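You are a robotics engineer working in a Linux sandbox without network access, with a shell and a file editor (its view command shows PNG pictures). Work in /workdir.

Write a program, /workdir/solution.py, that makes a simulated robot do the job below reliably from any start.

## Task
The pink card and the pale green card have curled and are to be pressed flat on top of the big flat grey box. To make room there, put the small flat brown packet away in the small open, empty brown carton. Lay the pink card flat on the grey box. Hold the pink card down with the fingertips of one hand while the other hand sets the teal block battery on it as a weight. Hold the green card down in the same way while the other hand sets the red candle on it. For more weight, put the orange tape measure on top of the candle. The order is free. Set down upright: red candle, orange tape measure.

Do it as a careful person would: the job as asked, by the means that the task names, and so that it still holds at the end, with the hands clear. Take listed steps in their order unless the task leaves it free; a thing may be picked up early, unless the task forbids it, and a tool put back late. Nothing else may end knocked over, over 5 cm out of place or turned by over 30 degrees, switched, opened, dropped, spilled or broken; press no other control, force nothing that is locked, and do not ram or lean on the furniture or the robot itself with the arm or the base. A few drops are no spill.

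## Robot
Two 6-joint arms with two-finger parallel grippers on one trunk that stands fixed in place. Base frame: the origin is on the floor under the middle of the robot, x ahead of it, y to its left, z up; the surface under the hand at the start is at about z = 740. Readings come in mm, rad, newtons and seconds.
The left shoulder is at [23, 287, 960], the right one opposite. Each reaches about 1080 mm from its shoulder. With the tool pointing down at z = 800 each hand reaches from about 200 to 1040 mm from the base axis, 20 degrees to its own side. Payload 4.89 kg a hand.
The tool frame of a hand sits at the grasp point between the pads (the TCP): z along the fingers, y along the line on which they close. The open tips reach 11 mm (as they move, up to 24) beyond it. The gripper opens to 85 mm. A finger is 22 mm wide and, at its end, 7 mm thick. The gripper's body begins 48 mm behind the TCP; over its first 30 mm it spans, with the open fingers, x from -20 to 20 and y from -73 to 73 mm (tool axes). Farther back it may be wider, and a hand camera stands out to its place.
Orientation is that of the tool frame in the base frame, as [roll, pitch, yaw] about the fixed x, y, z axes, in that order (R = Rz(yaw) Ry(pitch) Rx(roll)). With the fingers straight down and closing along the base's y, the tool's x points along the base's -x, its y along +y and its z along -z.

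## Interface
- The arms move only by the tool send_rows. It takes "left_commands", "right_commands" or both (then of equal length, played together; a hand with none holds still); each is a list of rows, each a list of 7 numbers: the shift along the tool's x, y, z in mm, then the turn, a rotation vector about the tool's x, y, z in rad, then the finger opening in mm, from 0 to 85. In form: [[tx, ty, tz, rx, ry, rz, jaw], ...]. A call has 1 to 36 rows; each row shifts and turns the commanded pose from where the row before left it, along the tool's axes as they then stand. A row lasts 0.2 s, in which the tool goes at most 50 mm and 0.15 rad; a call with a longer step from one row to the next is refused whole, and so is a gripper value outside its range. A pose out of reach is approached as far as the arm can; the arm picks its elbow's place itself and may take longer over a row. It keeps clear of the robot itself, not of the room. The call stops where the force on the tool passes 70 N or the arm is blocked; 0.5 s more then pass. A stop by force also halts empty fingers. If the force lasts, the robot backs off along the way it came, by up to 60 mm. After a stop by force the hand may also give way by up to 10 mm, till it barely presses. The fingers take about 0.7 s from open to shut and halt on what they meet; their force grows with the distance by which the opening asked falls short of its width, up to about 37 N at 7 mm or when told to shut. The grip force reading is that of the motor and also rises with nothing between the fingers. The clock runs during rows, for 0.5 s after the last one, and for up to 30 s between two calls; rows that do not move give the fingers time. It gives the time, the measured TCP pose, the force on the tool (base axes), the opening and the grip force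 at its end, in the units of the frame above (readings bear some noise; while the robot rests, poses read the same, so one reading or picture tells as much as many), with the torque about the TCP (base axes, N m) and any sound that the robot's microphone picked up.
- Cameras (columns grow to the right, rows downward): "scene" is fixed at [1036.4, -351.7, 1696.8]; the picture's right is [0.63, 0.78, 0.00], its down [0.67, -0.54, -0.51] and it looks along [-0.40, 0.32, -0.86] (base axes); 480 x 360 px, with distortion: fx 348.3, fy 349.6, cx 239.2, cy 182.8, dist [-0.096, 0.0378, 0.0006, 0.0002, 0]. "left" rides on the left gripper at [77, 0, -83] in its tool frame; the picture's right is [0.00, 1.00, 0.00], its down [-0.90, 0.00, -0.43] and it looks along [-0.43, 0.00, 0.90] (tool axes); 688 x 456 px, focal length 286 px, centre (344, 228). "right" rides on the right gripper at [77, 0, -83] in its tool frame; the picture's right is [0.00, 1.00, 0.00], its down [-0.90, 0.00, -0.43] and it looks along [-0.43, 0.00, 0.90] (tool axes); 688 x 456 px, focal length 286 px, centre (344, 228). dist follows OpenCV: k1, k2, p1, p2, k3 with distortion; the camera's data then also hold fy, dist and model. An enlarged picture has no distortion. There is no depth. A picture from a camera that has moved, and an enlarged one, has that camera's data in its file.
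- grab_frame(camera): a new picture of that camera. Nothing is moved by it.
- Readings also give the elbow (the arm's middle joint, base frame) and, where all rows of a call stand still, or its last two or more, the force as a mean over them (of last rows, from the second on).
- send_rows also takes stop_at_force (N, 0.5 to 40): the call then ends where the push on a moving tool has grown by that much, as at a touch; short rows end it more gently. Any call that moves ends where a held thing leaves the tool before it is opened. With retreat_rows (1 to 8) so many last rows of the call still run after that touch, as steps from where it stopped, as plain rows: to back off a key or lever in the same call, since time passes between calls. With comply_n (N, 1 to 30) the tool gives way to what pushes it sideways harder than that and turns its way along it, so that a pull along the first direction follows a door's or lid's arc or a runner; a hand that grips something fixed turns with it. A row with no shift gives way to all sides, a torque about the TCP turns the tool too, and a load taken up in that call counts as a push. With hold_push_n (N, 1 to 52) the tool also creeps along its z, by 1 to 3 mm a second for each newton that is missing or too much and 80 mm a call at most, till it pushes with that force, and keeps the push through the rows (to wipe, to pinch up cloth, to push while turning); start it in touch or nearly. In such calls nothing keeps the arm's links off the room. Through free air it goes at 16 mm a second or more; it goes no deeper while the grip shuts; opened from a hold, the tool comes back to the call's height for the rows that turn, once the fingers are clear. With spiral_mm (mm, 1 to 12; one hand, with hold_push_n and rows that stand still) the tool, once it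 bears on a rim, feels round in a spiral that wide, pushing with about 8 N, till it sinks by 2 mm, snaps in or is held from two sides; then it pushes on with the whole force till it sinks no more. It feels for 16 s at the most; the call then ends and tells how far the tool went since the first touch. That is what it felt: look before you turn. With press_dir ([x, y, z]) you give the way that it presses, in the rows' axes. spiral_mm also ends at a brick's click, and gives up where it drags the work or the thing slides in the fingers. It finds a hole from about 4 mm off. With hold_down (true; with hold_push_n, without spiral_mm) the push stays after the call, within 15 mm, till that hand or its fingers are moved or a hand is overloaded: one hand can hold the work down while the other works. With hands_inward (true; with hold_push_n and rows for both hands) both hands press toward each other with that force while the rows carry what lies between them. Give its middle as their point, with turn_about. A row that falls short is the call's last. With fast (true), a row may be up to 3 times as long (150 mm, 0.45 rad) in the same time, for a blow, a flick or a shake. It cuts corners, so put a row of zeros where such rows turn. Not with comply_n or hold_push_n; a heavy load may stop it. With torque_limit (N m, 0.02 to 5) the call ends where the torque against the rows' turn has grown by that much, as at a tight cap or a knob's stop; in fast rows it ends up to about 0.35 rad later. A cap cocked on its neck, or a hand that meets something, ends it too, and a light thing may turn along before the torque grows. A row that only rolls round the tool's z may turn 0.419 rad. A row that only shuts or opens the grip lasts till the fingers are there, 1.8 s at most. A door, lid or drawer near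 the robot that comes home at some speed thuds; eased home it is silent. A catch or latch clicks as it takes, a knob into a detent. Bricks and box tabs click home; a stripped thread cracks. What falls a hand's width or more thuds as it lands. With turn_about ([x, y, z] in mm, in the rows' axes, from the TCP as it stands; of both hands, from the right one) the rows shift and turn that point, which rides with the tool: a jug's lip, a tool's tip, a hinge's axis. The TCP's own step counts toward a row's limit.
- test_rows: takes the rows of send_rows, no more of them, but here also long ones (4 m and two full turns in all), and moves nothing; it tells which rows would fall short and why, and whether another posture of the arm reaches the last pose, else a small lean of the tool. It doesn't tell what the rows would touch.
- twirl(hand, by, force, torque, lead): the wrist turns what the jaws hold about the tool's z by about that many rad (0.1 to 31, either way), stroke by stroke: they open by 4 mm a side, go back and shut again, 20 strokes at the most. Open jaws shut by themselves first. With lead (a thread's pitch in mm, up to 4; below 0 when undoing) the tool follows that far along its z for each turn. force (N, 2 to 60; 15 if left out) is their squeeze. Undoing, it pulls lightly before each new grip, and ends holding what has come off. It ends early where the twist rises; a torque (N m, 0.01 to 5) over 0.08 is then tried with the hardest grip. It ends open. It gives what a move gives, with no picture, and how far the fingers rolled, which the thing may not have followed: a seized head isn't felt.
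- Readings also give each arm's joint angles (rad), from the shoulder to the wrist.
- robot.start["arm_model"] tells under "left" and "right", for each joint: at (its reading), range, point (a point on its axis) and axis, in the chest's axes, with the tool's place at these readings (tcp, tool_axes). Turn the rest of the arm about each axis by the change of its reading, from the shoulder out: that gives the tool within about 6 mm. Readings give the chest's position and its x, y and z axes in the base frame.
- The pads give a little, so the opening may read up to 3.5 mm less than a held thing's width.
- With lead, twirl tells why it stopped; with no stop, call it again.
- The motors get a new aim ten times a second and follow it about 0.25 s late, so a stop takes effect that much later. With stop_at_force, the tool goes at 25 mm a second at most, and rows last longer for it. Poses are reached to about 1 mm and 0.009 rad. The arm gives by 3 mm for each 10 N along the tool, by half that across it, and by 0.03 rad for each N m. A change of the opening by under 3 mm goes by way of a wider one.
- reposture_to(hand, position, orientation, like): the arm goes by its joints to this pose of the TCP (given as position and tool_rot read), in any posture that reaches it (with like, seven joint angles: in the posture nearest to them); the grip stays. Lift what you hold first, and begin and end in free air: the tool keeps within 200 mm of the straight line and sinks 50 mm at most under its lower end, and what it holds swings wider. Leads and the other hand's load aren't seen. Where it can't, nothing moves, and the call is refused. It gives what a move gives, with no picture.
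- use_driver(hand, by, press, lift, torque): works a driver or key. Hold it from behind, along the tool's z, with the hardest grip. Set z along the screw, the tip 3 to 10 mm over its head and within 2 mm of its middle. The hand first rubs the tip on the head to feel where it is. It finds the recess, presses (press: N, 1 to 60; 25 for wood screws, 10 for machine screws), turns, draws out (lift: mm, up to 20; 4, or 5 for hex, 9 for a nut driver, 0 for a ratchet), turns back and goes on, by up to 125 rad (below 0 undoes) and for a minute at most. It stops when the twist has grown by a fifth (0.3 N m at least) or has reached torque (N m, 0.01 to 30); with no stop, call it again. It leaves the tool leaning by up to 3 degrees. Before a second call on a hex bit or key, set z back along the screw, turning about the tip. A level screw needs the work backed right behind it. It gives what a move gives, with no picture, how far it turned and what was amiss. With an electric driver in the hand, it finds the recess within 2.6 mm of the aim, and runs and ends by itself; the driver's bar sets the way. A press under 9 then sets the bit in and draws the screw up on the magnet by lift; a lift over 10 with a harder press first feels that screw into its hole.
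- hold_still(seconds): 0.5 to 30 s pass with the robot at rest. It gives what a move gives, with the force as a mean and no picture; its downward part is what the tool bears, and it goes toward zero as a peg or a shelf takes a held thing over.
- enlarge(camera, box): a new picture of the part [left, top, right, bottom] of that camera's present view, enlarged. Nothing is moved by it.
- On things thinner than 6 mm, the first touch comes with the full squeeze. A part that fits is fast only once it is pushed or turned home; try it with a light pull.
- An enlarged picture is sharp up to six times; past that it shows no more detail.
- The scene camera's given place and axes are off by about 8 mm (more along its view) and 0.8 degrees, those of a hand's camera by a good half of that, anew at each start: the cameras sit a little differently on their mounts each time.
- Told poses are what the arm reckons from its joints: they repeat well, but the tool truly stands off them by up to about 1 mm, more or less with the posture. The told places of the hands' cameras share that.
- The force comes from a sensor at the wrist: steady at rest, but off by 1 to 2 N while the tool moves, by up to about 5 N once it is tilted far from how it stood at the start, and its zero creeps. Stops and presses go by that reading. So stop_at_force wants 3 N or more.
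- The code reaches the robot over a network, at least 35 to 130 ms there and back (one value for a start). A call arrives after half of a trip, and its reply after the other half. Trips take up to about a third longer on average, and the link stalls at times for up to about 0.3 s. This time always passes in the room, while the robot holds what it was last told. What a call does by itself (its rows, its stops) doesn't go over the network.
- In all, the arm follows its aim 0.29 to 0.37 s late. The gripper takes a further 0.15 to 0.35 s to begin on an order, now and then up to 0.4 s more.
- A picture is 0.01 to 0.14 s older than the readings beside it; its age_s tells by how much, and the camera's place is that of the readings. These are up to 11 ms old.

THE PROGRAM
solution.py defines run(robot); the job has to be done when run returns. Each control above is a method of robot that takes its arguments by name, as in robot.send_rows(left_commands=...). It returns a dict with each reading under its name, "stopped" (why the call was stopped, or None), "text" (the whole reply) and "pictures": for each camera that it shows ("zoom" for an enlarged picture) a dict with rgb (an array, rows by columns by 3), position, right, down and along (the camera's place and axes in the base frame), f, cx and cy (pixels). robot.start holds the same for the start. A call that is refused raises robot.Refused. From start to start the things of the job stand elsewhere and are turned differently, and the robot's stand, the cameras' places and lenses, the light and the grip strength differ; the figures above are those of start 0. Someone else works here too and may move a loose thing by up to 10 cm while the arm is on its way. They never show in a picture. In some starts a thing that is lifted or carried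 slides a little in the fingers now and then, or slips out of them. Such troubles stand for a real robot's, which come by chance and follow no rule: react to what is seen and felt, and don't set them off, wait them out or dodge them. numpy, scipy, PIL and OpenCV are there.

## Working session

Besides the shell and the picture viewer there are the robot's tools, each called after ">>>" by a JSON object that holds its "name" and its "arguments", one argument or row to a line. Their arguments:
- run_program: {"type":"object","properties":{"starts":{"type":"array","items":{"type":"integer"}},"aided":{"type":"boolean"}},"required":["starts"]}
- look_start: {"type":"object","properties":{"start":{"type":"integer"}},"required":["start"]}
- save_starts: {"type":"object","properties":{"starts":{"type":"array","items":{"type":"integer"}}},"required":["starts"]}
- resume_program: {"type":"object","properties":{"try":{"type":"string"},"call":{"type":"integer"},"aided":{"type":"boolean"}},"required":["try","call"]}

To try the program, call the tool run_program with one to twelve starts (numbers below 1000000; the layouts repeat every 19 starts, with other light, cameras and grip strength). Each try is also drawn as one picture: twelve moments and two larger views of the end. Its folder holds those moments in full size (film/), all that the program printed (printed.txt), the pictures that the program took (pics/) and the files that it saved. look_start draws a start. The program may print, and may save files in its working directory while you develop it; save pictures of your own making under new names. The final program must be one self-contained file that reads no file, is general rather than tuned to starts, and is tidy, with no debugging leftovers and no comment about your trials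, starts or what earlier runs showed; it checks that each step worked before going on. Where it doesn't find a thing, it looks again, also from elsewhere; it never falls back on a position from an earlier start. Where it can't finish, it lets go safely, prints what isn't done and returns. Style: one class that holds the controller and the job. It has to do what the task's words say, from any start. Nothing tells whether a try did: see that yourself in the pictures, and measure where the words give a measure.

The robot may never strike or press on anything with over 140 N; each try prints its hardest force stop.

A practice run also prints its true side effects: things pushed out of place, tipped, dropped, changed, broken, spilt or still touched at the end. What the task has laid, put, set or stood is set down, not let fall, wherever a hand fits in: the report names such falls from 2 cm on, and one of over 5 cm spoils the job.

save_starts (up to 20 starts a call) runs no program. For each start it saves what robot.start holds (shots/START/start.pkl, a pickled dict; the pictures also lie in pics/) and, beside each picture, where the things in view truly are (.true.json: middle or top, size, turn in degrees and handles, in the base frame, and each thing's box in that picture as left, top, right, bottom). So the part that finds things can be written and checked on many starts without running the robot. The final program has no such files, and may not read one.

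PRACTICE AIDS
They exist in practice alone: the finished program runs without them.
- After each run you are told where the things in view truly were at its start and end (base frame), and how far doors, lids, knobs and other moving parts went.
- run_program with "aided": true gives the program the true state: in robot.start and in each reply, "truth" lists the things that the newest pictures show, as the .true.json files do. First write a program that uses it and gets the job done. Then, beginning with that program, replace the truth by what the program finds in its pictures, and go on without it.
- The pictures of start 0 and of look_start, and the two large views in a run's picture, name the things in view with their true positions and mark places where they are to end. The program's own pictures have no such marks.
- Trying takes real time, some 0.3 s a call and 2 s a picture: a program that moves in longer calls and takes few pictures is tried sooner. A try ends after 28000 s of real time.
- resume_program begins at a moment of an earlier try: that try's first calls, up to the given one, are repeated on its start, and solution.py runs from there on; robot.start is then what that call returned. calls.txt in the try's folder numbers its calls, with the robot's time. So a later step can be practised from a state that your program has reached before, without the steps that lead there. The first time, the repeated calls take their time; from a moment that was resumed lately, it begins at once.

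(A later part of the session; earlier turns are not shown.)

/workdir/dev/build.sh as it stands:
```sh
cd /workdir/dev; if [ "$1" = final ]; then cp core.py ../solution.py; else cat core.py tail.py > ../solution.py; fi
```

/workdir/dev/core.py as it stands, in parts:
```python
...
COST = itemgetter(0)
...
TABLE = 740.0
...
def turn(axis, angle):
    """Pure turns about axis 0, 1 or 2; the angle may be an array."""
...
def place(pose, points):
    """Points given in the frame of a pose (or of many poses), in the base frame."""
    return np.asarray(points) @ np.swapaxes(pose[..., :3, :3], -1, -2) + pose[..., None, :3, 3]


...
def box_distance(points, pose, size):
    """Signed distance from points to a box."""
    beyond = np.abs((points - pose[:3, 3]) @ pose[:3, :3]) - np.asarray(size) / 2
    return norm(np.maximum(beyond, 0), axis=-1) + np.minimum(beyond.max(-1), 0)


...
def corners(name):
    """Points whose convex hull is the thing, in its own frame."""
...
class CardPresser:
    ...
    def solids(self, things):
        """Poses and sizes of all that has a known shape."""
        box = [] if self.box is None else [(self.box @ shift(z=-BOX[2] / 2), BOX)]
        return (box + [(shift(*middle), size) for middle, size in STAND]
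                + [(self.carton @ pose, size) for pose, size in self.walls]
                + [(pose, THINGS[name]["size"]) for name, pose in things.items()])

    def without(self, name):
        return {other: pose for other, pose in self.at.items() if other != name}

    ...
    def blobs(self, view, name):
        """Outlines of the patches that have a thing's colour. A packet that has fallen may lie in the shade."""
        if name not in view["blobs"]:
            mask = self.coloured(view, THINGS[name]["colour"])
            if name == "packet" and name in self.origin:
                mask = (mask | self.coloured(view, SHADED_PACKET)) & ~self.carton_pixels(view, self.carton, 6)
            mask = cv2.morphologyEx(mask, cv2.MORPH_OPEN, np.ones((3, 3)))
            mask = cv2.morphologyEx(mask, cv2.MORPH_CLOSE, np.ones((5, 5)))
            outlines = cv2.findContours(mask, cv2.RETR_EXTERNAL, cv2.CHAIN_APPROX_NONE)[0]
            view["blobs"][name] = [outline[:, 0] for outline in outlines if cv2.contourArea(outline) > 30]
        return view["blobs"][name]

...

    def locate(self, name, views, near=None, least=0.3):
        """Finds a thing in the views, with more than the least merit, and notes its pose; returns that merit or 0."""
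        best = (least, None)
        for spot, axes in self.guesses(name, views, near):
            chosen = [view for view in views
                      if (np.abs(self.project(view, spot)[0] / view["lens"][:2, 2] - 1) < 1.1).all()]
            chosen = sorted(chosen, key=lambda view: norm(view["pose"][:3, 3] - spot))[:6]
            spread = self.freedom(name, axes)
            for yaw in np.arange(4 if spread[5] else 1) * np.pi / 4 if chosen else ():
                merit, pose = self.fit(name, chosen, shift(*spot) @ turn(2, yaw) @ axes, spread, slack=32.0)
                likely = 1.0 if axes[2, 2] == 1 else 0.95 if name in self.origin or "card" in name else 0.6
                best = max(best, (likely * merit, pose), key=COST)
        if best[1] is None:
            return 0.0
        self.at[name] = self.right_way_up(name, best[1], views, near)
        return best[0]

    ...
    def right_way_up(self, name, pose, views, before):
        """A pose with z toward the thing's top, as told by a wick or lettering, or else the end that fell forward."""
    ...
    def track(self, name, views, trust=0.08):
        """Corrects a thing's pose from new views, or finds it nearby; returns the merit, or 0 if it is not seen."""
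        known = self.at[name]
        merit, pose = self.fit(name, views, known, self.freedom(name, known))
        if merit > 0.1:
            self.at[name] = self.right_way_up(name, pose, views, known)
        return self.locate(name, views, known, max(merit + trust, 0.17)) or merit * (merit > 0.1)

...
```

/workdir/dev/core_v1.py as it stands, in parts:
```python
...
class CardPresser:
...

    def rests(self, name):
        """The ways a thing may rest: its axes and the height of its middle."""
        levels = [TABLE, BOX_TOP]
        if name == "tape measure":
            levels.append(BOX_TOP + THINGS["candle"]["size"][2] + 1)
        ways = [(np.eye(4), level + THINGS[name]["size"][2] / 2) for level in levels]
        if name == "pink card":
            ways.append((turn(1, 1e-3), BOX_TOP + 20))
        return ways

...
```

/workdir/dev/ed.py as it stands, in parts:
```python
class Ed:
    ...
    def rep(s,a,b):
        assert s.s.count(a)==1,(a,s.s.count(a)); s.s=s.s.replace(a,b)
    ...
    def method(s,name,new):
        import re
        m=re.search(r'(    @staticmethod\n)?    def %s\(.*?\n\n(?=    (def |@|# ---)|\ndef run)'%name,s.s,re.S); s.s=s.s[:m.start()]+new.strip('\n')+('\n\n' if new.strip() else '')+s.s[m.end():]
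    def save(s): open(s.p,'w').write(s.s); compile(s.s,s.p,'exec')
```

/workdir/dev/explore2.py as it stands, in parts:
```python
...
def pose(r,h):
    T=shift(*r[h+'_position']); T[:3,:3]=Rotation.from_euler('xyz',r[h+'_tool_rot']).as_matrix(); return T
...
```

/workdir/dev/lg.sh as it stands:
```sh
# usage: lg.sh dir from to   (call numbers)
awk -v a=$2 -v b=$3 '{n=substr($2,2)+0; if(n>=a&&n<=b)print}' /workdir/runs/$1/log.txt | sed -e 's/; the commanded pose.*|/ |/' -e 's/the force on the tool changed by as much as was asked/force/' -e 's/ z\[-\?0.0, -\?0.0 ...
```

```bash
cd /workdir; sed -n 1300,1760p dev/core.py
```

```text
    def parking(self, name):
        """A function that gives, for a grasp, the ways to set a thing aside on a free part of the box.

        It goes upright or else nearer to that, turned handily for the next grip; at need it goes back as it lay.
        """
        lying, others = {**self.origin, **self.at}[name], self.without(name)
        x, y, yaw = combinations(np.arange(-105, 106, 35), np.arange(-90, 91, 45), deg(np.arange(0, 360, 30)))
        spots, size = self.box @ shift(x, y) @ turn(2, yaw), np.array(THINGS[name]["size"])
        crowded = np.full(len(spots), name == "pink card")
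        for other, pose in others.items():
            crowded |= box_distance(spots[:, :3, 3], pose, THINGS[other]["size"]) < norm(size[:2]) / 2
        stances = [np.eye(4)] if lying[2, 2] > 0.5 else [np.eye(4), lying]
        if lying[2, 2] < -0.5:
            stances += [turn(0, np.pi / 2), turn(0, -np.pi / 2)]
        targets = np.vstack([spots[~crowded] @ shift(z=sides[2] / 2) @ level.T
                             for level, sides in (stance(name, pose) for pose in stances)])
        top = targets[:, 2, 2].round()
        side = np.where(top, targets[:, :2, 1].T, targets[:, :2, 2].T)
        grips = shift(*targets[:, :3, 3].T + [[0], [0], [20]]) @ pointing(np.arctan2(*-side[::-1]), deg(52))
        regrip = np.where(top < 1, 8.0, 0.0)
        for hand, roll in product(SIDE, (0, np.pi)):
            ways = np.array([grips @ shift(z=-way_in(name)), grips]) @ turn(2, roll)
            for cost, option, _ in self.rate(hand, ways, 70.0, np.where(top < 1, 0, np.inf), things=others):
                regrip[option] = min(regrip[option], cost)
        penalty = np.r_[10 * (1 - top) + regrip, np.inf if name in self.at else 40]
        return lambda grasp: (self.put_ways(np.vstack([targets, [lying]]), grasp, 55.0, way_in(name)), penalty)

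    def press_ways(self, card, end):
        """Ways to set the shut fingertips on one end of a card: over it, and just short of it."""
        tilts = deg([-60, -50, -45, -40, -30, 30, 40, 45])
        yaw, tilt, across = combinations(deg(np.arange(0, 360, 5)), tilts, [-27, 0, 27])
        spot = self.at[card] @ shift(end * (THINGS[card]["size"][0] / 2 - 16), across, THINGS[card]["size"][2] / 2)
        touch = spot @ pointing(yaw, tilt) @ shift(-FINGER_HALF_WIDTH * np.sign(tilt), 0, -fingertip(0))
        return np.array([shift(z=50.0) @ touch, shift(z=6.0) @ touch]), 0.3 * np.abs(tilt) + np.abs(across) / 60

    def drag_ways(self, name, track):
        """Ways to draw a thing along a track under the shut fingertips: over it, on it, moved, and drawn up.

        A tall thing is touched behind its middle, so that it does not tip.
        """
        level, size = stance(name, self.at[name])
        yaw, tilt, along = combinations(deg(np.arange(0, 360, 15)), deg(np.arange(-45, 46, 15)), [-1, 0, 1])
        spots = self.at[name] @ level @ shift(*np.outer(size[:2] - size[:2].min(), along / 2), size[2] / 2)
        behind = shift(*-0.3 * size[:2].min() * (size[2] > 40) * track[-1] / norm(track[-1]))
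        touch = shift(*spots[:, :3, 3].T) @ pointing(yaw, tilt)
        touch = behind @ touch @ shift(-FINGER_HALF_WIDTH * np.sign(tilt), 0, -fingertip(0))
        steps = [shift(z=50.0), *shift(*track[np.linspace(0, len(track) - 1, 4, dtype=int)].T), shift(*track[-1], 50.0)]
        return np.array([step @ touch for step in steps]), np.abs(tilt) + np.abs(along) / 2

    def tracks(self, name):
        """Runs of level shifts along which a thing can slide over the table, the shortest and clearest first."""
        pose, steps = self.at[name], np.arange(-21, 22)
        outline = place(pose, np.transpose(combinations(*[np.linspace(-0.5, 0.5, 5)] * 3)) * THINGS[name]["size"])
        points = outline * (1, 1, 0) + np.transpose(combinations(10 * steps, 10 * steps, TABLE + 20))[:, None]
        gaps = np.min(self.room(np.insert(points, 3, 0, -1), self.without(name)), (0, 2))
        litter = ndimage.map_coordinates(self.litter, ((points - MAP_ORIGIN) / MAP_CELL).T[:2], order=1)
        middle = len(gaps) // 2
        blocked = (gaps < min(gaps[middle] - 3, 5)) | (points[..., 0].mean(1) < min(self.front, pose[0, 3] - 5))
        costs = np.where(blocked, np.inf, 1 + ((litter / 5) ** 4).mean(0))
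        cells = np.transpose(combinations(steps, steps))
        a, b = cKDTree(cells).query_pairs(1.5, output_type="ndarray").T
        graph = coo_matrix(((costs[a] + costs[b]) * norm(cells[a] - cells[b], axis=1), (a, b)), (len(cells),) * 2)
        totals, before = dijkstra(graph, directed=False, indices=middle, return_predecessors=True)
        for end in totals.argsort()[1:np.isfinite(totals).sum()]:
            track = [end]
            while track[0] != middle:
                track.insert(0, before[track[0]])
            if not (cells[end] % 3).any():
                yield 10.0 * cells[track]

    def choose_drag(self, name):
        """The first track that brings a thing to where it can be gripped, and the hand, option and postures for it."""
        pose = self.at[name]
        for track in self.tracks(name):
            poses, penalty = self.drag_ways(name, track)
            self.at[name] = shift(*track[-1]) @ pose
            roomy = self.choose_pick(name, lambda *_: (0,))
            self.at[name] = pose
            options = [(cost, hand, *way) for hand in SIDE if roomy
                       for cost, *way in self.rate(hand, poses, 0.0, penalty, things=self.without(name))[:1]]
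            if options:
                return track, *min(options, key=COST)[1:]
        return ()

    def plan_put(self, name, ways, hand, grasp, width, after=None, others=None):
        """The best of the ways to put a thing down: its cost, option and postures."""
        poses, penalty = ways(grasp)
        gap = self.opening(width) if width else 20.0
        rated = self.rate(hand, poses, gap, penalty, after, things=self.without(name), others=others)
        return rated[0] if rated else (np.inf, None, None)

    def plan_weighting(self, name, hand, grasp, width, after=None):
        """The best way for one hand to hold a card down and the other to set a weight on it.

        Returns the cost, the end that is held, the holding hand's option and postures, and the other's postures.
        """
        card, best = BASES[name], (np.inf,)
        for end in (-1, 1):
            poses, _ = self.stack_ways(name, grasp, card, -12.0 * end)
            puts = self.rate(hand, poses, self.opening(width), 0.0, after, things=self.without(name))
            if not puts:
                continue
            presses, penalty = self.press_ways(card, end)
            holds = self.rate(OTHER[hand], presses, 0.0, penalty, things={**self.at, name: poses[2, 0] @ inv(grasp)})
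            if not holds:
                continue
            holds = holds[:100] + holds[100::len(holds) // 200 + 1]
            costs, _, postures = map(np.array, zip(*holds))
            holding = bulky(self.balls(OTHER[hand], postures[:, -1], 0.0))[:, SHOULDER_END:-PADS]
            for cost, option, q in puts[:10]:
                working = bulky(self.balls(hand, q[[0, 2, 3]], self.opening(width)))[:, SHOULDER_END:-PADS]
                load = place(poses[:2, option] @ inv(grasp), corners(name)).reshape(-1, 3)
                load = np.c_[load, np.full(len(load), 12 / self.daring ** 2 - 22)]
                apart = ball_distance(holding, np.vstack([*working, load])).min(1)
                total = np.where(apart > 22, cost + costs + 2 * np.exp((12 - apart) / 14), np.inf)
                if total.min() < best[0]:
                    best = (total.min(), end, *holds[total.argmin()][1:], q)
        return best

    # ---------------------------------------------------------------- handling things

    def approach(self, choose, ways, look, alone=False):
        """Goes to where the best way begins and looks, till what is seen no longer shifts that way much.

        Less room is accepted only where no roomy way exists. Returns the hand, the option and its corrected poses.
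        """
        for _ in range(4):
            for self.daring in DARING:
                choice = choose()
                if choice:
                    break
            else:
                raise RuntimeError("there is no clear way to do the next step")
            hand, option, q = choice
            self.travel(hand, q[0], then=q, alone=alone)
            moved = self.settle(partial(look, hand, q))
            poses = ways()[:, option]
            off = inv(self.tool(hand)) @ poses[0]
            if moved < 10 and norm(off[:3, 3]) < 16 and np.trace(off[:3, :3]) > 2.95:
                self.reach(hand, poses[0], 10.0)
                return hand, option, poses
        raise RuntimeError("things do not stay where they were seen")

    def take(self, name, plan_put, look=None):
        """Picks a thing up, unless it is in a hand already; returns that hand.

        A thing that no single roomy grip can bring to its place is set aside first and gripped anew.
        One that no grip fits is first drawn clear.
        """
        for hand, load in self.held.items():
            if load and load[0] == name:
                return hand
        if name not in self.at:
            self.find(name)
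        for _ in range(0 if name == "pink card" else 3):
            self.daring = DARING[1]
            if self.choose_pick(name, plan_put):
                break
            self.daring, aside = DARING[-1], partial(self.plan_put, name, self.parking(name))
            grippable = self.choose_pick(name, aside)
            if grippable:
                self.put_back(self.pick(name, aside))
            else:
                self.drag(name)
            self.find(name)
            if grippable and self.at[name][2, 2] > 0.5:
                break
        return self.pick(name, plan_put, look)

    def pick(self, name, plan_put, look=None):
        """Grips a thing in a way that suits where it is to go, and lifts it; returns the hand."""
        def choose():
            choice = self.choose_pick(name, plan_put)
            if choice:
                self.jaw[choice[0]] = self.opening(self.grips(name)[1][choice[1]])
            return choice

        hand, option, (before, grip, lifted) = self.approach(
            choose, lambda: self.pick_ways(name), look or (lambda *_: self.confirm(name)))
        width = self.grips(name)[1][option]
        stopped = self.line(hand, grip, 5.0, stop_at_force=7) or self.set_jaw(hand, width - 15)
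        if stopped or not self.gripping(hand) or not -6 < self.gap(hand) - width < 9:
            self.snags[hand].append(self.joints(hand))
            self.set_jaw(hand, self.opening(width))
            self.line(hand, before)
            raise RuntimeError(f"the {name} was not gripped ({stopped or 'the fingers closed on something else'})")
        self.done.discard(name)
        self.origin[name] = self.at.pop(name)
        self.held[hand] = (name, inv(self.origin[name]) @ self.tool(hand))
        self.reach(hand, lifted, 12.0)
        return hand

    def drag(self, name):
        """Draws a thing out of a tight spot with the shut fingertips."""
        plan = []

        def choose():
            plan[:] = self.choose_drag(name)
            if plan:
                self.jaw[plan[1]] = 0.0
            return plan[1:]

        hand, _, (_, touch, *_) = self.approach(choose, lambda: self.drag_ways(name, plan[0])[0],
                                                lambda *_: self.confirm(name))
        try:
            self.hold_down(hand, touch, plan[0])
        finally:
            self.at[name] = shift(*self.tool(hand)[:2, 3] - touch[:2, 3]) @ self.at[name]
            self.line(hand, shift(z=50.0) @ self.tool(hand))

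    def touch_down(self, hand, goal, early=12.0, late=8.0):
        """Lowers the tool till it feels a surface about where the goal is; returns how high above it, or None."""
        stopped = self.line(hand, shift(z=early) @ goal, 5.0, stop_at_force=6)
        stopped = stopped or self.line(hand, shift(z=-late) @ goal, 1.5, stop_at_force=4)
        return self.tool(hand)[2, 3] - goal[2, 3] if stopped else None

    def release(self, hand, opening):
        name, grasp = self.held[hand]
        self.at[name], self.held[hand] = self.tool(hand) @ inv(grasp), None
        self.done.add(name)
        self.set_jaw(hand, opening)

    def set_down(self, hand, poses):
        """Lowers the held thing till it stands, lets go and draws back."""
        over, _, down, back = poses
        name = self.held[hand][0]
        height = self.touch_down(hand, down, late=22.0)
        if height is None or height > 22:
            self.line(hand, over)
            raise RuntimeError(f"the {name} met {'nothing' if height is None else 'something'} on its way down")
        self.release(hand, self.opening(self.gap(hand)))
        self.at[name] = down @ inv(self.tool(hand)) @ self.at[name]
        self.reach(hand, shift(z=max(height, 0)) @ back, 12.0)

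    def carry(self, hand, ways, look, others=None):
        """Brings the held thing over the best place for it; returns the poses that lead on from there."""
        name = self.held[hand][0]

        def choose():
            width = self.gap(hand) if self.jaw[hand] else 0.0
            cost, option, q = self.plan_put(name, ways, hand, self.held[hand][1], width, others=others)
            return (hand, option, q) if cost < np.inf else None

        return self.approach(choose, lambda: ways(self.held[hand][1])[0], look, alone=others is not None)[2]

    def hold_down(self, hand, touch, track=((0, 0),)):
        """Presses the fingertips on what lies under them, draws them along a level track, and keeps that push."""
        height = self.touch_down(hand, touch, early=8.0)
        if height is None or abs(height) > 7:
            raise RuntimeError("the fingertips did not come down where they should")
        self.send({hand: shift(*np.r_[np.zeros((5, 2)), track].T) @ self.tool(hand)}, hold_push_n=7, hold_down=True,
                  press_dir=(-self.tool(hand)[2, :3]).tolist())

    def put_back(self, hand):
        """Sets the held thing aside or, failing that, on whatever lies under it."""
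        def look(*_):
            self.check_grasp(hand, self.glance())

        name = self.held[hand][0]
        self.attempt(lambda: self.set_down(hand, self.carry(hand, self.parking(name), look)))
        if self.held[hand]:
            start = self.tool(hand)
            self.line(hand, shift(z=TABLE - start[2, 3]) @ start, 5.0, stop_at_force=5)
            self.release(hand, 85.0)
            self.line(hand, shift(z=100.0) @ self.tool(hand))
        self.done.discard(name)

    # ---------------------------------------------------------------- the job

    def stow_packet(self):
        """Leans the packet in the carton, and sees that the carton stands round it."""
        def look(hand, _):
            self.track_carton(self.snap(hand))

        if not self.in_carton():
            hand = self.take("packet", partial(self.plan_put, "packet", self.carton_ways))
            self.set_down(hand, self.carry(hand, self.carton_ways, look))
            look(hand, None)
        if not self.in_carton():
            self.done.discard("packet")
            raise RuntimeError("the packet is not in the carton")
        self.done.add("packet")
        del self.at["packet"]

    def lay_card(self):
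        """Pinches the pink card by its raised end and lets it down on the box, far edge first."""
        name, views = "pink card", []

        def look_at_card(hand, q):
            known = self.at[name]
            self.watch(known[:3, 3], OTHER[hand], busy=q, unlike=views)
            views.append(self.snap(OTHER[hand]))
            if self.track(name, views[-1:]) and norm(self.at[name][:3, 3] - known[:3, 3]) > 18:
                views[:] = self.find(name)
            else:
                self.track(name, views)

        def look_at_box(hand, q):
            self.check_grasp(hand, self.track_box(OTHER[hand], q))

        if "green card" not in self.at:
            self.find("green card")
        if name in self.at or not any(self.held.values()):
            views += self.find(name)
        hand = self.take(name, partial(self.plan_put, name, self.card_ways), look_at_card)
        _, tilted, lowered, clear, away = self.carry(hand, self.card_ways, look_at_box)
        self.line(hand, tilted, 4.0, stop_at_force=4)
        self.release(hand, 20.0)
        for pose in (lowered, clear):
            self.line(hand, pose, 4.0, stop_at_force=6)
        self.at[name] = shift(*self.at[name][:2, 3], BOX_TOP + 1) @ turn(2, np.arctan2(*self.at[name][1::-1, 0]))
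        self.reach(hand, away)
        self.find(name, enough=0.25)

    def weight_card(self, name):
        """One hand holds a card down at one end while the other sets a weight on it."""
        card, plan = BASES[name], []

        def choose():
            plan[:] = self.plan_weighting(name, hand, self.held[hand][1], self.gap(hand))
            self.jaw[holder] = 0.0
            return (holder, *plan[2:4]) if plan[0] < np.inf else None

        def look(*_):
            self.check_grasp(hand, self.glance())

        if card not in self.at:
            self.find(card)
        hand = self.take(name, partial(self.plan_weighting, name))
        holder = OTHER[hand]
        _, _, (over, near) = self.approach(choose, lambda: self.press_ways(card, plan[1])[0],
                                           lambda *_: self.confirm(card))
        pressed = self.at[card]
        try:
            self.hold_down(holder, shift(z=-6.0) @ near)
            self.set_down(hand, self.carry(hand, lambda grasp: self.stack_ways(name, grasp, card, -12.0 * plan[1]),
                                           look, self.body(holder)))
        finally:
            self.line(holder, shift(z=15.0) @ near, 8.0)
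        self.confirm(name, card)
        if norm(self.at[card][:2, 3] - pressed[:2, 3]) > 15:
            self.done.discard(name)
            raise RuntimeError(f"the {card} was not under the fingertips")

    def top_candle(self):
        """Stands the tape measure on the candle, while the other hand's camera looks on."""
        name = "tape measure"

        def ways(grasp):
            return self.stack_ways(name, grasp, "candle")

        def look(hand, q):
            self.watch(self.at["candle"][:3, 3] + (0, 0, 50), OTHER[hand], busy=q)
            views = self.glance()
            self.check_grasp(hand, views)
            if not self.track("candle", views):
                self.find("candle", enough=0.1)
            if not self.in_place("candle"):
                raise RuntimeError("the candle no longer stands on the green card")

        hand = self.take(name, partial(self.plan_put, name, ways))
        self.set_down(hand, self.carry(hand, ways, look))
        self.confirm(name)

    def in_carton(self, margin=-5.0):
        """Whether the packet's last known place is within the carton."""
        inside = self.carton @ shift(z=-CARTON[2] / 2)
        return "packet" in self.at and box_distance(self.at["packet"][:3, 3], inside, CARTON) < margin

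    def stands(self, name):
        """Whether a weight was last seen standing upright on the thing that it belongs on."""
        base = BASES[name]
        if name not in self.at or base not in self.at:
            return False
        pose, under = inv(self.at[base]) @ self.at[name], np.array(THINGS[base]["size"]) / 2
        return (pose[2, 2] > 0.95 and abs(place(pose, corners(name))[:, 2].min() - under[2]) < 7
                and (np.abs(pose[:2, 3]) < under[:2] - 14).all())

    def in_place(self, name):
        """Whether a thing was brought to its place in the way asked and was last seen there."""
        if name in BASES:
            return name in self.done and self.stands(name) and self.in_place(BASES[name])
        if name == "packet":
            return name in self.done and name not in self.at
        if name not in self.at:
            return False
        outline = place(self.at[name], corners(name))
        return np.abs(outline[:, 2] - BOX_TOP).max() < 5 and all(self.on_box(point, -15) for point in outline)

    def due(self, name):
        """Whether a thing has yet to be brought to its place, that place is ready, and nothing stands on the thing."""
        ready = name not in ("battery", "tape measure") or self.in_place(BASES[name])
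        return ready and not self.in_place(name) and not any(BASES[top] == name and self.stands(top) for top in BASES)

    def inspect(self):
        """Draws the hands back and looks at everything on the box."""
        for hand in SIDE:
            self.make_way(hand)
        self.watch(self.box[:3, 3], distance=300.0)
        self.confirm(*[name for name in self.at if self.in_place(name)])

    def attempt(self, step):
        """Runs a step; tells whether it came to its end."""
        try:
            step()
        except (RuntimeError, LookupError, ValueError, self.robot.Refused) as trouble:
            print(trouble)
            return False
        return True

    def let_go(self, keep=None):
        """Puts back whatever the hands hold, but for one thing."""
        for hand, load in self.held.items():
            if load and load[0] != keep:
                self.put_back(hand)

    def work_on(self, name, step, tries):
        """One try at a step. Each failure makes the next try start from farther back."""
        self.let_go(keep=name if tries < 2 else None)
        if tries == 3:
            self.survey()
        if tries and name in self.at:
            self.find(name, enough=0.8)
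        if self.due(name):
            step()

    def do_job(self):
        steps = {"packet": self.stow_packet,
                 "pink card": self.lay_card,
                 "battery": partial(self.weight_card, "battery"),
                 "candle": partial(self.weight_card, "candle"),
                 "tape measure": self.top_candle}
        tries, inspected = dict.fromkeys(steps, 0), False
        surveyed = any(self.attempt(self.survey) for _ in range(3))
        while surveyed:
            due = [name for name in steps if self.due(name) and tries[name] < TRIES]
            due.sort(key=lambda name: tries[name] >= TRIES - 2)
            if due:
                self.attempt(partial(self.work_on, due[0], steps[due[0]], tries[due[0]]))
                tries[due[0]] += 1
            elif inspected:
                break
            else:
                self.attempt(self.let_go)
                self.attempt(self.inspect)
            inspected = not due
        for hand in SIDE if surveyed else ():
            self.attempt(partial(self.make_way, hand))
        missing = [name for name in steps if not self.in_place(name)]
        print("Not in place: " + ", ".join(missing) if missing else "The job is done.")


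def run(robot):
    CardPresser(robot).do_job()
```

```bash
cd /workdir/dev; cat fp.py; cat st.py; cat resume.py; cat all.sh; ls ..; ls ../runs 2>/dev/null | tail -40
```

```text
from pv import *
# false positives for a lost packet: survey views with the packet painted out by hiding it
for d in sorted(glob.glob('../runs/013*'))[int(sys.argv[1])::2]:
    c=restore(d); V=survey_views(c,d); p=c.at.pop('packet'); c.origin['packet']=p
    t=time.time(); m0=c.locate('packet',V); e=err(c.at.pop('packet'),p) if m0 else None; t=time.time()-t
    for v in V:
        v['blobs']={}; hide=c.silhouette(v,[(p,(125,80,38))]); v['free'][hide]=0; v['inner'][hide]=0
    m=c.locate('packet',V,least=0.05)
    print(d[-2:],'true %.2f'%m0,e,'%.0fs'%t,'| false %.2f'%m,c.at['packet'][:3,3].round() if m else '',c.at['packet'][2,2].round(2) if m else '',flush=True)
from off import *
def restore(d,n=None):
    s=int(d.split('start')[-1]); c=CardPresser(R0(s))
    f=min(glob.glob(d+'/state*.pkl'),key=lambda f:int(f.split('state')[-1][:-4])); D=pickle.load(open(f,'rb')); H=D.pop('heights'); c.__dict__.update(D)
    c.clutter=MAP_CELL*ndimage.distance_transform_edt(np.arange(MAP_SHAPE[2])>=H[...,None]); c.H=H
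    return c
def why(c,hand,pose,gap,things=None,touch=False):
    out=[]
    for f in (1,-1):
        q=c.solve(hand,pose,f)
        if not np.isfinite(q).all(): out.append('unreach'); continue
        low,high=c.limits[hand].T
        b=c.balls(hand,q,gap); m=b[7:-PADS if touch else None]; cl,kn=c.room(m,things)
        size=np.clip(m[:,3],4,45); t1=(size/8-cl)/(6+size/3); t2=(np.minimum(.75*size-4.5,10)-kn)/(.6+size/4)
        out.append('q%s slack %.2f risk %.2f clutter#%d %.0f@%s known#%d %.0f@%s'%(q,np.minimum(q-low,high-q).min(),c.risk(hand,q[None],gap,things,touch=touch)[0],t1.argmax()+7-ARM,cl[t1.argmax()],m[t1.argmax()].round(),t2.argmax()+7-ARM,kn[t2.argmax()],m[t2.argmax()].round()))
    return out
def explain(c,hand,ways,gap,things,top=3,touch=False):
    for f in (1,-1):
        q=c.solve(hand,ways,f); low,high=c.limits[hand].T
        ok=np.flatnonzero(np.isfinite(q).all((0,2))&(np.minimum(q-low,high-q).min((0,2))>0.05))
        if not len(ok): print(hand,f,'none in reach'); continue
        r=np.array([c.risk(hand,s[ok],gap,things,touch=touch) for s in q])
        for j in np.argsort(r.max(0))[:top]:
            i=ok[j]; k=r[:,j].argmax(); z=ways[k,i][:3,2]
            print(hand,f,i,'t%.0f y%.0f'%(np.degrees(np.arccos(min(1,-z[2]))),np.degrees(np.arctan2(z[1],z[0]))),'cu' if ways[k,i][2,0]>0 else '  ','step',k,why(c,hand,ways[k,i],gap,things,touch)[f<0])
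def drawmap(c,f):
    im=cv2.applyColorMap(np.clip(c.H.astype(int)*5,0,255).astype(np.uint8),cv2.COLORMAP_TURBO); im=cv2.resize(im,None,fx=4,fy=4,interpolation=cv2.INTER_NEAREST)
    for p,z in c.solids(c.at):
        P=place(p,np.array(list(product((-.5,.5),repeat=3)))*z)[:,:2]; P=((P-MAP_ORIGIN[:2])/2+2)[:,::-1]
        cv2.polylines(im,[cv2.convexHull(P.astype(np.int32))],True,(255,255,255),1)
    cv2.imwrite(f,im[::-1,::-1])
# usage: resume.py rundir 'python statements on c'  -> solution.py that goes on from a restored state
import sys,glob,base64,zlib,subprocess
d,code=sys.argv[1:3]
subprocess.run(['bash','/workdir/dev/build.sh'])
f=min(glob.glob('/workdir/runs/'+d+'/state*.pkl'),key=lambda f:int(f.split('state')[-1][:-4]))
blob=base64.b64encode(zlib.compress(open(f,'rb').read())).decode()
open('/workdir/solution.py','a').write('''

import base64, zlib
_survey = CardPresser.survey
def _restored(c):
    if c.clutter is not None: return _survey(c)
    D = _pickle.loads(zlib.decompress(base64.b64decode(%r))); H = D.pop('heights'); c.__dict__.update(D)
    c.clutter = MAP_CELL * ndimage.distance_transform_edt(np.arange(MAP_SHAPE[2]) >= H[..., None])
    c.jaw = {h: c.gap(h) for h in SIDE}
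    %s
CardPresser.survey = _restored
''' % (blob,code))
cd /workdir/dev; export OMP_NUM_THREADS=1
(python3 fake.py 0 1 2 3 4 5 6 7 8 9 > o1.txt 2>&1 & SRC=11 python3 fake.py 10 11 12 13 14 15 16 17 18 > o2.txt 2>&1; wait; cat o1.txt o2.txt | grep -v "job is done")
dev
pics
runs
shots
solution.py
start0
009_start34
010_start38
010_start39
010_start40
010_start41
010_start43
010_start45
010_start46
010_start47
010_start49
010_start51
010_start52
010_start54
011_start58
011_start59
011_start61
011_start62
011_start64
011_start65
011_start66
011_start68
011_start69
011_start70
011_start71
011_start73
012_start70
013_start76
013_start79
013_start81
013_start82
013_start84
013_start86
013_start87
013_start89
013_start91
013_start92
013_start93
013_start94
014_start82
015_start82
```

```bash
cd /workdir/dev; cat ed.py; python3 - <<'E'
from ed import *
e=Ed()
e.rep('''    @staticmethod
    def rests(name):
''','''    def rests(self, name):
''')
e.rep('''        if name == "packet":
            ways += [(turn(1, lean)''','''        if name == "packet" and name in self.origin:
            ways += [(turn(1, lean)''')
e.rep('''                best = max(best, (likely * merit, pose), key=COST)
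''','''                best = max(best, (likely * merit * self.possible(name, pose), pose), key=COST)
''')
e.rep('''    def locate(self, name, views''','''    def possible(self, name, pose):
        """Whether a pose can be true. A leaning packet has its foot on the table and is not inside another thing."""
        if name != "packet" or pose[2, 2] > 0.99:
            return True
        return (abs(place(pose, corners(name))[:, 2].min() - TABLE) < 12
                and all(box_distance(pose[:3, 3], *solid) > 0 for solid in self.solids(self.without(name))))

    def locate(self, name, views''')
e.rep('''        if merit > 0.1:
            self.at[name] = self.right_way_up(name, pose, views, known)
''','''        merit *= self.possible(name, pose)
        if merit > 0.1:
            self.at[name] = self.right_way_up(name, pose, views, known)
''')
e.save()
E
export OMP_NUM_THREADS=1; (python3 fp.py 0 > o1.txt 2>&1 & python3 fp.py 1 > o2.txt 2>&1; wait; cat o1.txt o2.txt)
```

```text
class Ed:
    def __init__(s,p='/workdir/dev/core.py'): s.p=p; s.s=open(p).read()
    def rep(s,a,b):
        assert s.s.count(a)==1,(a,s.s.count(a)); s.s=s.s.replace(a,b)
    def between(s,a,b,new):
        assert s.s.count(a)==1,(a,s.s.count(a)); i=s.s.index(a); j=s.s.index(b,i+1); s.s=s.s[:i]+new+s.s[j:]
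    def method(s,name,new):
        import re
        m=re.search(r'(    @staticmethod\n)?    def %s\(.*?\n\n(?=    (def |@|# ---)|\ndef run)'%name,s.s,re.S); s.s=s.s[:m.start()]+new.strip('\n')+('\n\n' if new.strip() else '')+s.s[m.end():]
    def save(s): open(s.p,'w').write(s.s); compile(s.s,s.p,'exec')
76 true 1.90 [0, 0, 0] 0 0s | false 0.00  
81 true 1.63 [0, 0, 0] -1 0s | false 0.00  
84 true 1.30 [-1, 0, 0] -0 0s | false 0.00  
87 true 1.84 [0, 0, 0] -1 0s | false 0.00  
91 true 1.23 [0, 1, 0] -0 0s | false 0.00  
93 true 1.76 [0, 0, 0] -0 0s | false 0.00  
79 true 1.97 [1, 0, 0] 2 0s | false 0.00  
82 true 1.81 [0, 0, 0] -1 0s | false 0.00  
86 true 0.94 [0, 0, 0] 0 0s | false 0.00  
89 true 1.24 [0, 0, 0] 0 1s | false 0.00  
92 true 2.19 [0, 0, 0] -1 1s | false 0.00  
94 true 1.11 [0, 1, 0] -0 0s | false 0.00  
```

```bash
cd /workdir/runs; sed -n 36,60p 014_start82/calls.txt | cut -c1-200; ls 014_start82; bash ../dev/lg.sh 014_start82 0 40 170
```

```text
36 55.0 s grab_frame
37 56.1 s send_rows
38 58.9 s send_rows
39 60.3 s send_rows
40 62.1 s send_rows
41 68.6 s send_rows
42 75.1 s send_rows
43 78.6 s send_rows
44 78.7 s grab_frame
45 78.8 s grab_frame
46 80.4 s hold_still
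47 80.5 s grab_frame
48 80.6 s grab_frame
49 84.7 s send_rows
50 84.8 s grab_frame
51 88.2 s send_rows
52 94.5 s send_rows
53 94.6 s grab_frame
54 97.3 s send_rows
55 97.4 s grab_frame
56 99.2 s send_rows
57 99.3 s grab_frame
58 105.8 s send_rows
59 107.9 s send_rows
60 108.0 s grab_frame
calls.txt
film
film.png
log.txt
pics
printed.txt
solution.py
texts.txt
#0 work_on packet . 0
#0 stow_packet
#0 take packet .
#0 make_way left A
#2 =travel right <[716.2, -236.2, 810] y180 z[-0.34, 0, -0.94]> gap 85.0 q[0.07 0.81 1.24 1.71 1.55 0.07]
#4 =track packet True <[673.3, -392.6, 749] y112> [0.18]
#7 =track packet True <[671.1, -393.8, 749] y108> [0.23]
#7 =settle 158.74
#7 !! take RuntimeError('there is no clear way to do the next step') 
#7 work_on packet . 1
#7 find packet
#8 =travel right <[672, -237.3, 965.3] y-90 z[-0, -0.43, -0.9]> gap 85.0 q[ 0.24 0.48 1.46 1.83 2. -1.31]
#9 =track packet True <[673.1, -391, 749] y110> [0.35]
#9 make_way right [[ 0.6 1.14 0.81 2.46 0.95 -0.8 ]]
#11 =travel left <[673.4, -335.2, 872.4] y90 z[-0, -0.7, -0.71]> gap 85.0 q[ 0.6 1.14 0.81 2.45 0.95 -0.8 ]
#12 =track packet True <[673.1, -390.6, 749] y110> [0.60]
#13 =travel right <[673.5, -339.7, 1132.1] y-90 z[-0.01, -0, -1]> gap 85.0 q[-0.09 0.27 1.29 1.55 1.57 -1.66]
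#14 =track packet True <[673.3, -390.8, 749] y110> [0.96]
#14 stow_packet
#14 take packet .
#14 drag packet
#14 find packet
#15 =travel left <[673.2, -322.4, 888.5] y90 z[0, -0.71, -0.71]> gap 85.0 q[ 0.59 1.09 0.87 2.47 0.95 -0.81]
#16 =track packet True <[673.9, -390, 749] y110> [0.28]
#16 make_way left [[ 0.22 0.5 1.5 1.9 2. -1.33]]
#18 =travel right <[674.2, -245.9, 937.9] y-90 z[0, -0.42, -0.91]> gap 85.0 q[ 0.22 0.5 1.5 1.91 2. -1.32]
#19 =track packet True <[673.2, -390.4, 749] y110> [0.56]
#20 =travel right <[674.2, -340.8, 1131.3] y-90 z[0, 0, -1]> gap 85.0 q[-0.09 0.27 1.29 1.56 1.57 -1.66]
#21 =track packet True <[673.3, -390.7, 749] y109> [0.91]
#22 =travel right <[675.7, -382, 833.1] y-105 z[-0.18, -0.68, -0.71]> gap 0.0 q[ 0.1 0.71 1.54 1.9 2.29 -1.08]
#24 =track packet True <[672.9, -391.3, 749] y110> [0.16]
#27 stop: stopped in row 8 (right hand): force | []
#27 =touch_down 0.11 right <[676.1, -381.8, 783.1] y-105 z[-0.18, -0.68, -0.71]> gap 0.0
#28 =hold_down right <[712.2, -248.8, 783.2] y-105 z[-0.18, -0.69, -0.7]> gap 0.0
#29 find packet
#30 =travel right <[709.6, -150.5, 861.3] y-90 z[0, -0.42, -0.91]> gap 85.0 q[ 0.34 0.74 1.3 1.89 1.98 -1.2 ]
#31 =track packet True <[709, -258.1, 749] y106> [0.36]
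#31 make_way right [[0.74 1.09 0.69 2.11 1.86 0.7 ]]
#33 =travel left <[701.3, -257.4, 884.8] y-180 z[0.42, 0, -0.91]> gap 85.0 q[0.74 1.09 0.69 2.11 1.86 0.7 ]
#34 =track packet True <[707.8, -257.1, 747.2] y105 z[0.07, 0.09, 0.99]> [0.59]
#34 make_way left A
#36 =travel right <[702.1, -213.6, 806.9] y-74 z[-0.02, -0.26, -0.97]> gap 85.0 q[ 0.2 0.7 1.51 2.14 1.82 -1.63]
#38 =track packet True <[709.2, -258, 749.3] y106 z[-0.02, 0.02, 1]> [0.39]
#38 =settle 1.58
```

```bash
cd /workdir/dev; python3 resume.py 013_start82 "c.origin['packet']=c.at['packet']; c.at['packet']=shift(665.7,-235.1,749); due=c.due; c.due=lambda n: n=='packet' and due(n); c.inspect=lambda:None; c.find('packet',0.8)"; tail -c 600 ../solution.py
```

```text
Jg70L6u6Ku9mXUV6R2Oo8XTjmjvafShCFxvDR+/qvTw8Jg7iPYTSl0jjGcdyI0dZJtK+9hXf/7OteHh4eHh4eHh4eHh4eHh4eHh4eHh4eHh4eHh4eHh4eHh4eHh4eHh4eHh4eHh4eHh4eHh4eHh4eHh4eHh4eHh4eHh4eHh4eHh4eHh4eHh4eGRhIfnyz/GDozdevfV/x9pq46z'))); H = D.pop('heights'); c.__dict__.update(D)
    c.clutter = MAP_CELL * ndimage.distance_transform_edt(np.arange(MAP_SHAPE[2]) >= H[..., None])
    c.jaw = {h: c.gap(h) for h in SIDE}
    c.origin['packet']=c.at['packet']; c.at['packet']=shift(665.7,-235.1,749); due=c.due; c.due=lambda n: n=='packet' and due(n); c.inspect=lambda:None; c.find('packet',0.8)
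CardPresser.survey = _restored
```

>>> {"name": "resume_program", "arguments": {
  "try": "014_start82",
  "call": 43
}}

```text
start 82: the program ran to its end; ended at 168 s after 74 calls; force stops 0; side effects: torn flap was dropped, not set down; picture: runs/016_start82/film.png
truly, at the start (base frame, mm): flat packet middle [721.0, 143.0, 839.0], turned 176.0 degrees; small brown carton inside top [560.0, -310.0, 744.0], turned 0.0 degrees; index card middle [435.0, -50.0, 852.0], turned 0.0 degrees; box of napkin rings middle [717.0, 83.0, 785.0], turned -94.0 degrees; teal nine volt battery middle [414.0, 420.0, 748.0], turned 14.0 degrees; green index card middle [643.0, 25.0, 830.0], turned 176.0 degrees; red pillar candle middle [513.0, 352.0, 775.0], turned 138.0 degrees; orange tape measure middle [651.0, -157.0, 774.0], turned -2.0 degrees; sewing machine hand wheel middle [615.0, 441.0, 980.0], turned to -0.0 degrees (shut 0.0, open 360.0); sewing machine winder spindle middle [590.0, 504.0, 1046.0], turned to -0.0 degrees (shut 0.0, open 360.0); sewing machine bobbin winder middle [590.0, 512.0, 1043.0], slid to 0.0 (shut 0.0, open 12.0); small brown carton left flap middle [496.0, -310.0, 885.0], turned to 100.1 degrees (shut 0.0, open 150.0); recipe tin lid middle [445.0, -50.0, 843.0], turned to -0.0 degrees (shut 0.0, open 100.0); small white box front flap middle [350.0, 259.0, 864.0], turned to 92.0 degrees (shut 0.0, open 150.0); sewing machine stitch dial middle [537.0, 523.0, 980.0], turned to 0.0 degrees (shut 0.0, open 144.0); sewing machine reverse button middle [547.0, 481.0, 875.0], slid to -0.0 (shut 0.0, open 3.0)
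truly, at the end (base frame, mm): flat packet middle [550.0, 392.0, 772.0], turned -46.0 degrees; small brown carton inside top [560.0, -310.0, 744.0], turned 0.0 degrees; index card middle [435.0, -50.0, 852.0], turned 0.0 degrees; box of napkin rings middle [717.0, 83.0, 785.0], turned -94.0 degrees; teal nine volt battery middle [414.0, 420.0, 748.0], turned 14.0 degrees; green index card middle [643.0, 25.0, 830.0], turned 176.0 degrees; red pillar candle middle [513.0, 352.0, 775.0], turned 138.0 degrees; orange tape measure middle [651.0, -157.0, 774.0], turned -2.0 degrees; sewing machine winder spindle middle [590.0, 504.0, 1046.0], turned to -0.0 degrees (shut 0.0, open 360.0); sewing machine bobbin winder middle [590.0, 512.0, 1043.0], slid to 0.0 (shut 0.0, open 12.0); sewing machine hand wheel middle [615.0, 441.0, 980.0], turned to -0.0 degrees (shut 0.0, open 360.0); sewing machine stitch dial middle [537.0, 523.0, 980.0], turned to 0.0 degrees (shut 0.0, open 144.0)
truly, parts that move: sewing machine hand wheel turns from 0 (shut) to 360 (open) degrees: -0 at the start, -0 to -0 on the way, -0 at the end; sewing machine winder spindle turns from 0 (shut) to 360 (open) degrees: -0 at the start, -0 to -0 on the way, -0 at the end; sewing machine bobbin winder slides from 0 (shut) to 12 (open) mm: 0 at the start, 0 to 0 on the way, 0 at the end; small brown carton left flap turns from 0 (shut) to 150 (open) degrees: 100.1 at the start, 100.1 to 103.8 on the way, 103.8 at the end; recipe tin lid turns from 0 (shut) to 100 (open) degrees: -0 at the start, -0 to -0 on the way, -0 at the end; small white box front flap turns from 0 (shut) to 150 (open) degrees: 92 at the start, 92 to 92 on the way, 92 at the end; sewing machine stitch dial turns from 0 (shut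) to 144 (open) degrees: 0 at the start, 0 to 0 on the way, 0 at the end; sewing machine reverse button slides from 0 (shut) to 3 (open) mm: -0 at the start, -0 to -0 on the way, -0 at the end
the packet cannot be found
Traceback (most recent call last):
  File "solution.py", line 1858, in run
    try: c.do_job()
         ~~~~~~~~^^
  File "solution.py", line 1741, in do_job
    surveyed = any(self.attempt(self.survey) for _ in range(3))
  File "solution.py", line 1741, in <genexpr>
    surveyed = any(self.attempt(self.survey) for _ in range(3))
                   ~~~~~~~~~~~~^^^^^^^^^^^^^
  File "solution.py", line 1712, in attempt
    step()
    ~~~~^^
  File "solution.py", line 1866, in _restored
    if c.clutter is not None: return _survey(c)
                                     ~~~~~~~^^^
  File "solution.py", line 1043, in survey
    self.understand(self.look_round())
    ~~~~~~~~~~~~~~~^^^^^^^^^^^^^^^^^^^
  File "solution.py", line 1797, in outer
    if after: _log(c, '=' + name, after(c, a, r))
                                  ~~~~~^^^^^^^^^
  File "solution.py", line 1811, in _dump
    _pickle.dump({k: v for k, v in c.__dict__.items() if k not in ('robot', 'reading', 'clutter')} | dict(heights=(c.clutter == 0).sum(2).astype(np.uint8)), open('state%d.pkl' % _STATE['calls'], 'wb'))
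    ~~~~~~~~~~~~^^^^^^^^^^^^^^^^^^^^^^^^^^^^^^^^^^^^^^^^^^^^^^^^^^^^^^^^^^^^^^^^^^^^^^^^^^^^^^^^^^^^^^^^^^^^^^^^^^^^^^^^^^^^^^^^^^^^^^^^^^^^^^^^^^^^^^^^^^^^^^^^^^^^^^^^^^^^^^^^^^^^^^^^^^^^^^^^^^^^^^^^^
AttributeError: Can't get local object '_restored.<locals>.<lambda>'
```

View /workdir/runs/016_start82/film.png

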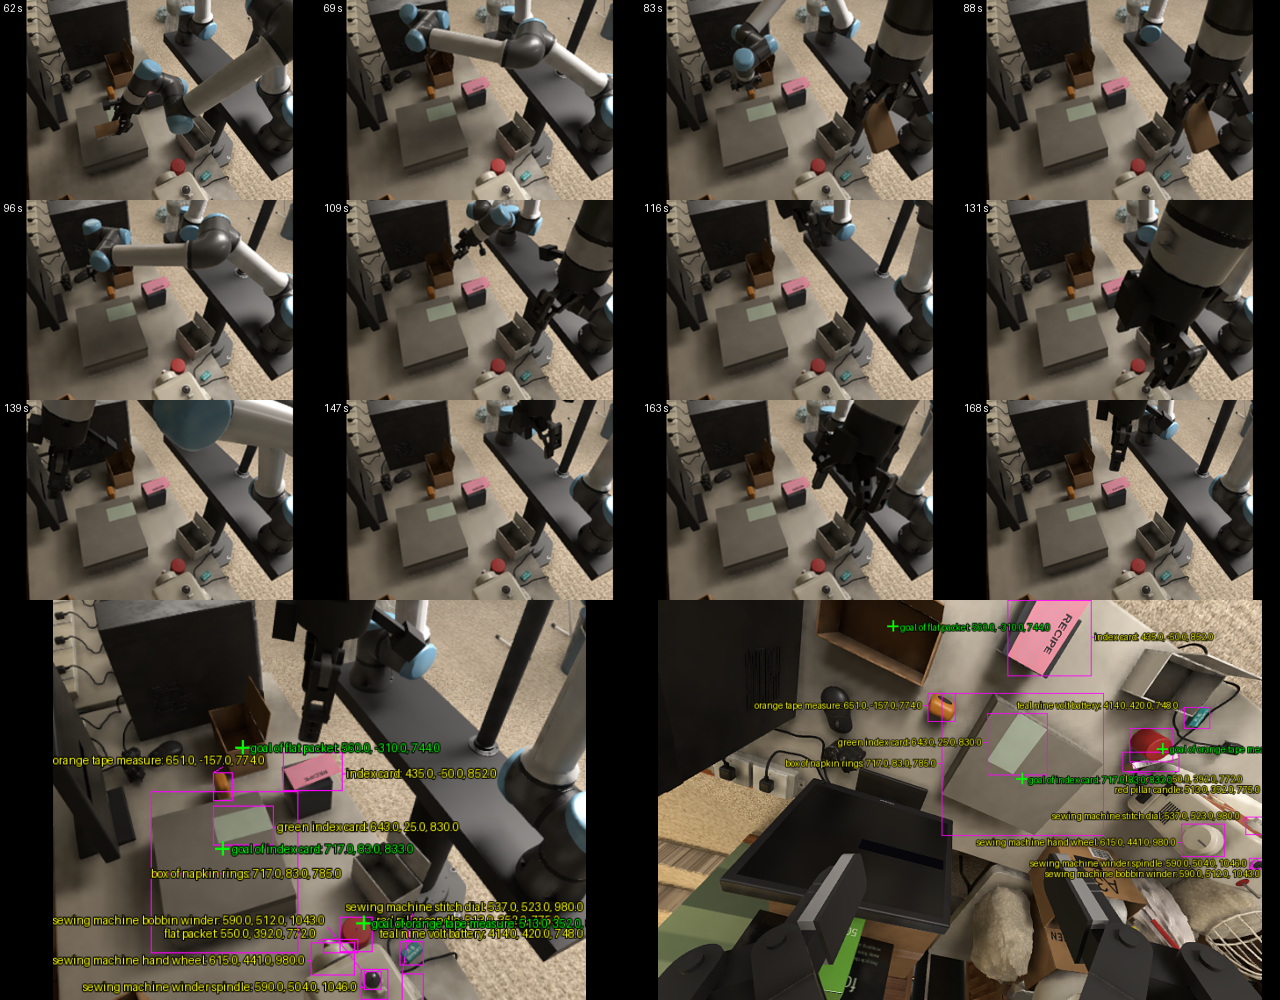

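```bash
cd /workdir/runs; bash ../dev/lg.sh 016_start82 0 80 170; sed -n 38,48p 016_start82/calls.txt; sed -n 36,46p 013_start82/calls.txt; bash ../dev/lg.sh 013_start82 30 48 190
```

```text
#0 find packet 0.80
#1 =travel right <[665.8, -128.2, 861.2] y-90 z[0, -0.42, -0.91]> gap 85.0 q[ 0.39 0.68 1.4 1.91 1.97 -1.15]
#2 =track packet False <[665.7, -235.1, 749] y0> [-0.00]
#2 make_way right [[0.63 1.01 0.74 1.75 1.57 2.2 ]]
#4 stop: None | ['heard: thud']
#4 =travel left <[664.8, -184.4, 873.8] y-90 z[-0, 0.01, -1]> gap 84.8 q[0.63 1.01 0.74 1.74 1.57 2.2 ]
#5 =track packet False <[665.7, -235.1, 749] y0> [-0.00]
#5 make_way left [[0.32 0.36 1.66 2.12 2. 1.35]]
#7 =travel right <[639.5, -190.9, 976.1] y120 z[0.21, -0.37, -0.91]> gap 85.0 q[0.32 0.36 1.66 2.11 2. 1.35]
#8 =track packet False <[665.7, -235.1, 749] y0> [-0.00]
#9 =travel right <[502.5, -141.4, 1008.5] y150 z[0.61, -0.35, -0.71]> gap 85.0 q[0.6 0.11 2.12 2.65 2.26 0.97]
#10 =track packet False <[665.7, -235.1, 749] y0> [-0.00]
#10 look_round
#11 =travel left <[508.2, 195.7, 1288.4] y-180 z[-0.26, 0.01, -0.97]> gap 84.8 q[0.17 0.22 0.89 0.86 1.53 0.17]
#12 =travel right <[506.4, -244.3, 1290.5] y-180 z[-0.25, -0, -0.97]> gap 85.0 q[0.08 0.16 0.96 0.87 1.55 0.08]
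#42 !! find RuntimeError('the packet cannot be found') 
#42 look_round
#43 =travel left <[407.7, 279, 1289.7] y180 z[-0.26, -0, -0.97]> gap 84.8 q[ 0.02 -0.09 1.23 0.87 1.57 0.02]
#44 =travel right <[407.2, -161.8, 1289.8] y180 z[-0.25, -0.01, -0.97]> gap 85.0 q[0.29 0.03 1.11 0.89 1.5 0.28]
#74 understand 20v
#74 end cpu 28.426970652
38 58.9 s send_rows
39 60.3 s send_rows
40 62.1 s send_rows
41 68.7 s send_rows
42 75.2 s send_rows
43 78.7 s send_rows
44 82.9 s send_rows
45 83.0 s grab_frame
46 88.2 s send_rows
47 95.7 s send_rows
48 95.8 s grab_frame
36 55.0 s grab_frame
37 56.1 s send_rows
38 58.9 s send_rows
39 60.3 s send_rows
40 62.1 s send_rows
41 68.6 s send_rows
42 74.8 s send_rows
43 78.2 s send_rows
44 78.2 s grab_frame
45 80.1 s send_rows
46 80.2 s grab_frame
#33 understand 20v
#33 =understand packet<[720.5, 142.2, 839] y-3> pink card<[435.3, -50.1, 855.3] y-0 z[0.06, -0.02, 1]> green card<[642.3, 25.2, 830.5] y176> battery<[413.4, 420.8, 748.5] y-166> candle<[511.
#33 work_on packet . 0
#33 stow_packet
#33 take packet .
#34 =travel left <[661.5, 145.5, 897.6] y-3 z[0.5, -0.03, -0.86]> gap 85.0 q[ 0.26 0.44 1.96 2.92 1.67 -2.96]
#36 =track packet True <[719.8, 142, 839] y-3> [0.68]
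#39 =set_jaw 45.00 left <[684.8, 143.7, 855.2] y-3 z[0.5, -0.03, -0.86]> gap 60.1
#40 carry left . .
#41 stop: stopped in row 28 (left hand): the held thing left the tool | []
#41 !! travel RuntimeError('the packet slipped out of the fingers') 
#41 work_on packet . 1
#41 find packet
#41 make_way left [[ 0.39 0.69 1.39 1.9 1.97 -1.14]]
#43 =travel right <[665.4, -128.6, 861] y-90 z[0, -0.43, -0.9]> gap 85.0 q[ 0.39 0.69 1.4 1.9 1.98 -1.15]
#44 =track packet False <[665.7, -235.1, 749] y0> [-0.00]
#45 =travel right <[665.9, -184.9, 876.1] y-90 z[0, 0, -1]> gap 85.0 q[ 0.16 0.51 1.64 2.15 1.57 -1.41]
#46 =track packet False <[665.7, -235.1, 749] y0> [-0.00]
#47 =travel right <[640.4, -191.2, 975.8] y120 z[0.21, -0.36, -0.91]> gap 85.0 q[0.32 0.36 1.66 2.12 1.99 1.35]
#48 =track packet False <[665.7, -235.1, 749] y0> [-0.00]
```

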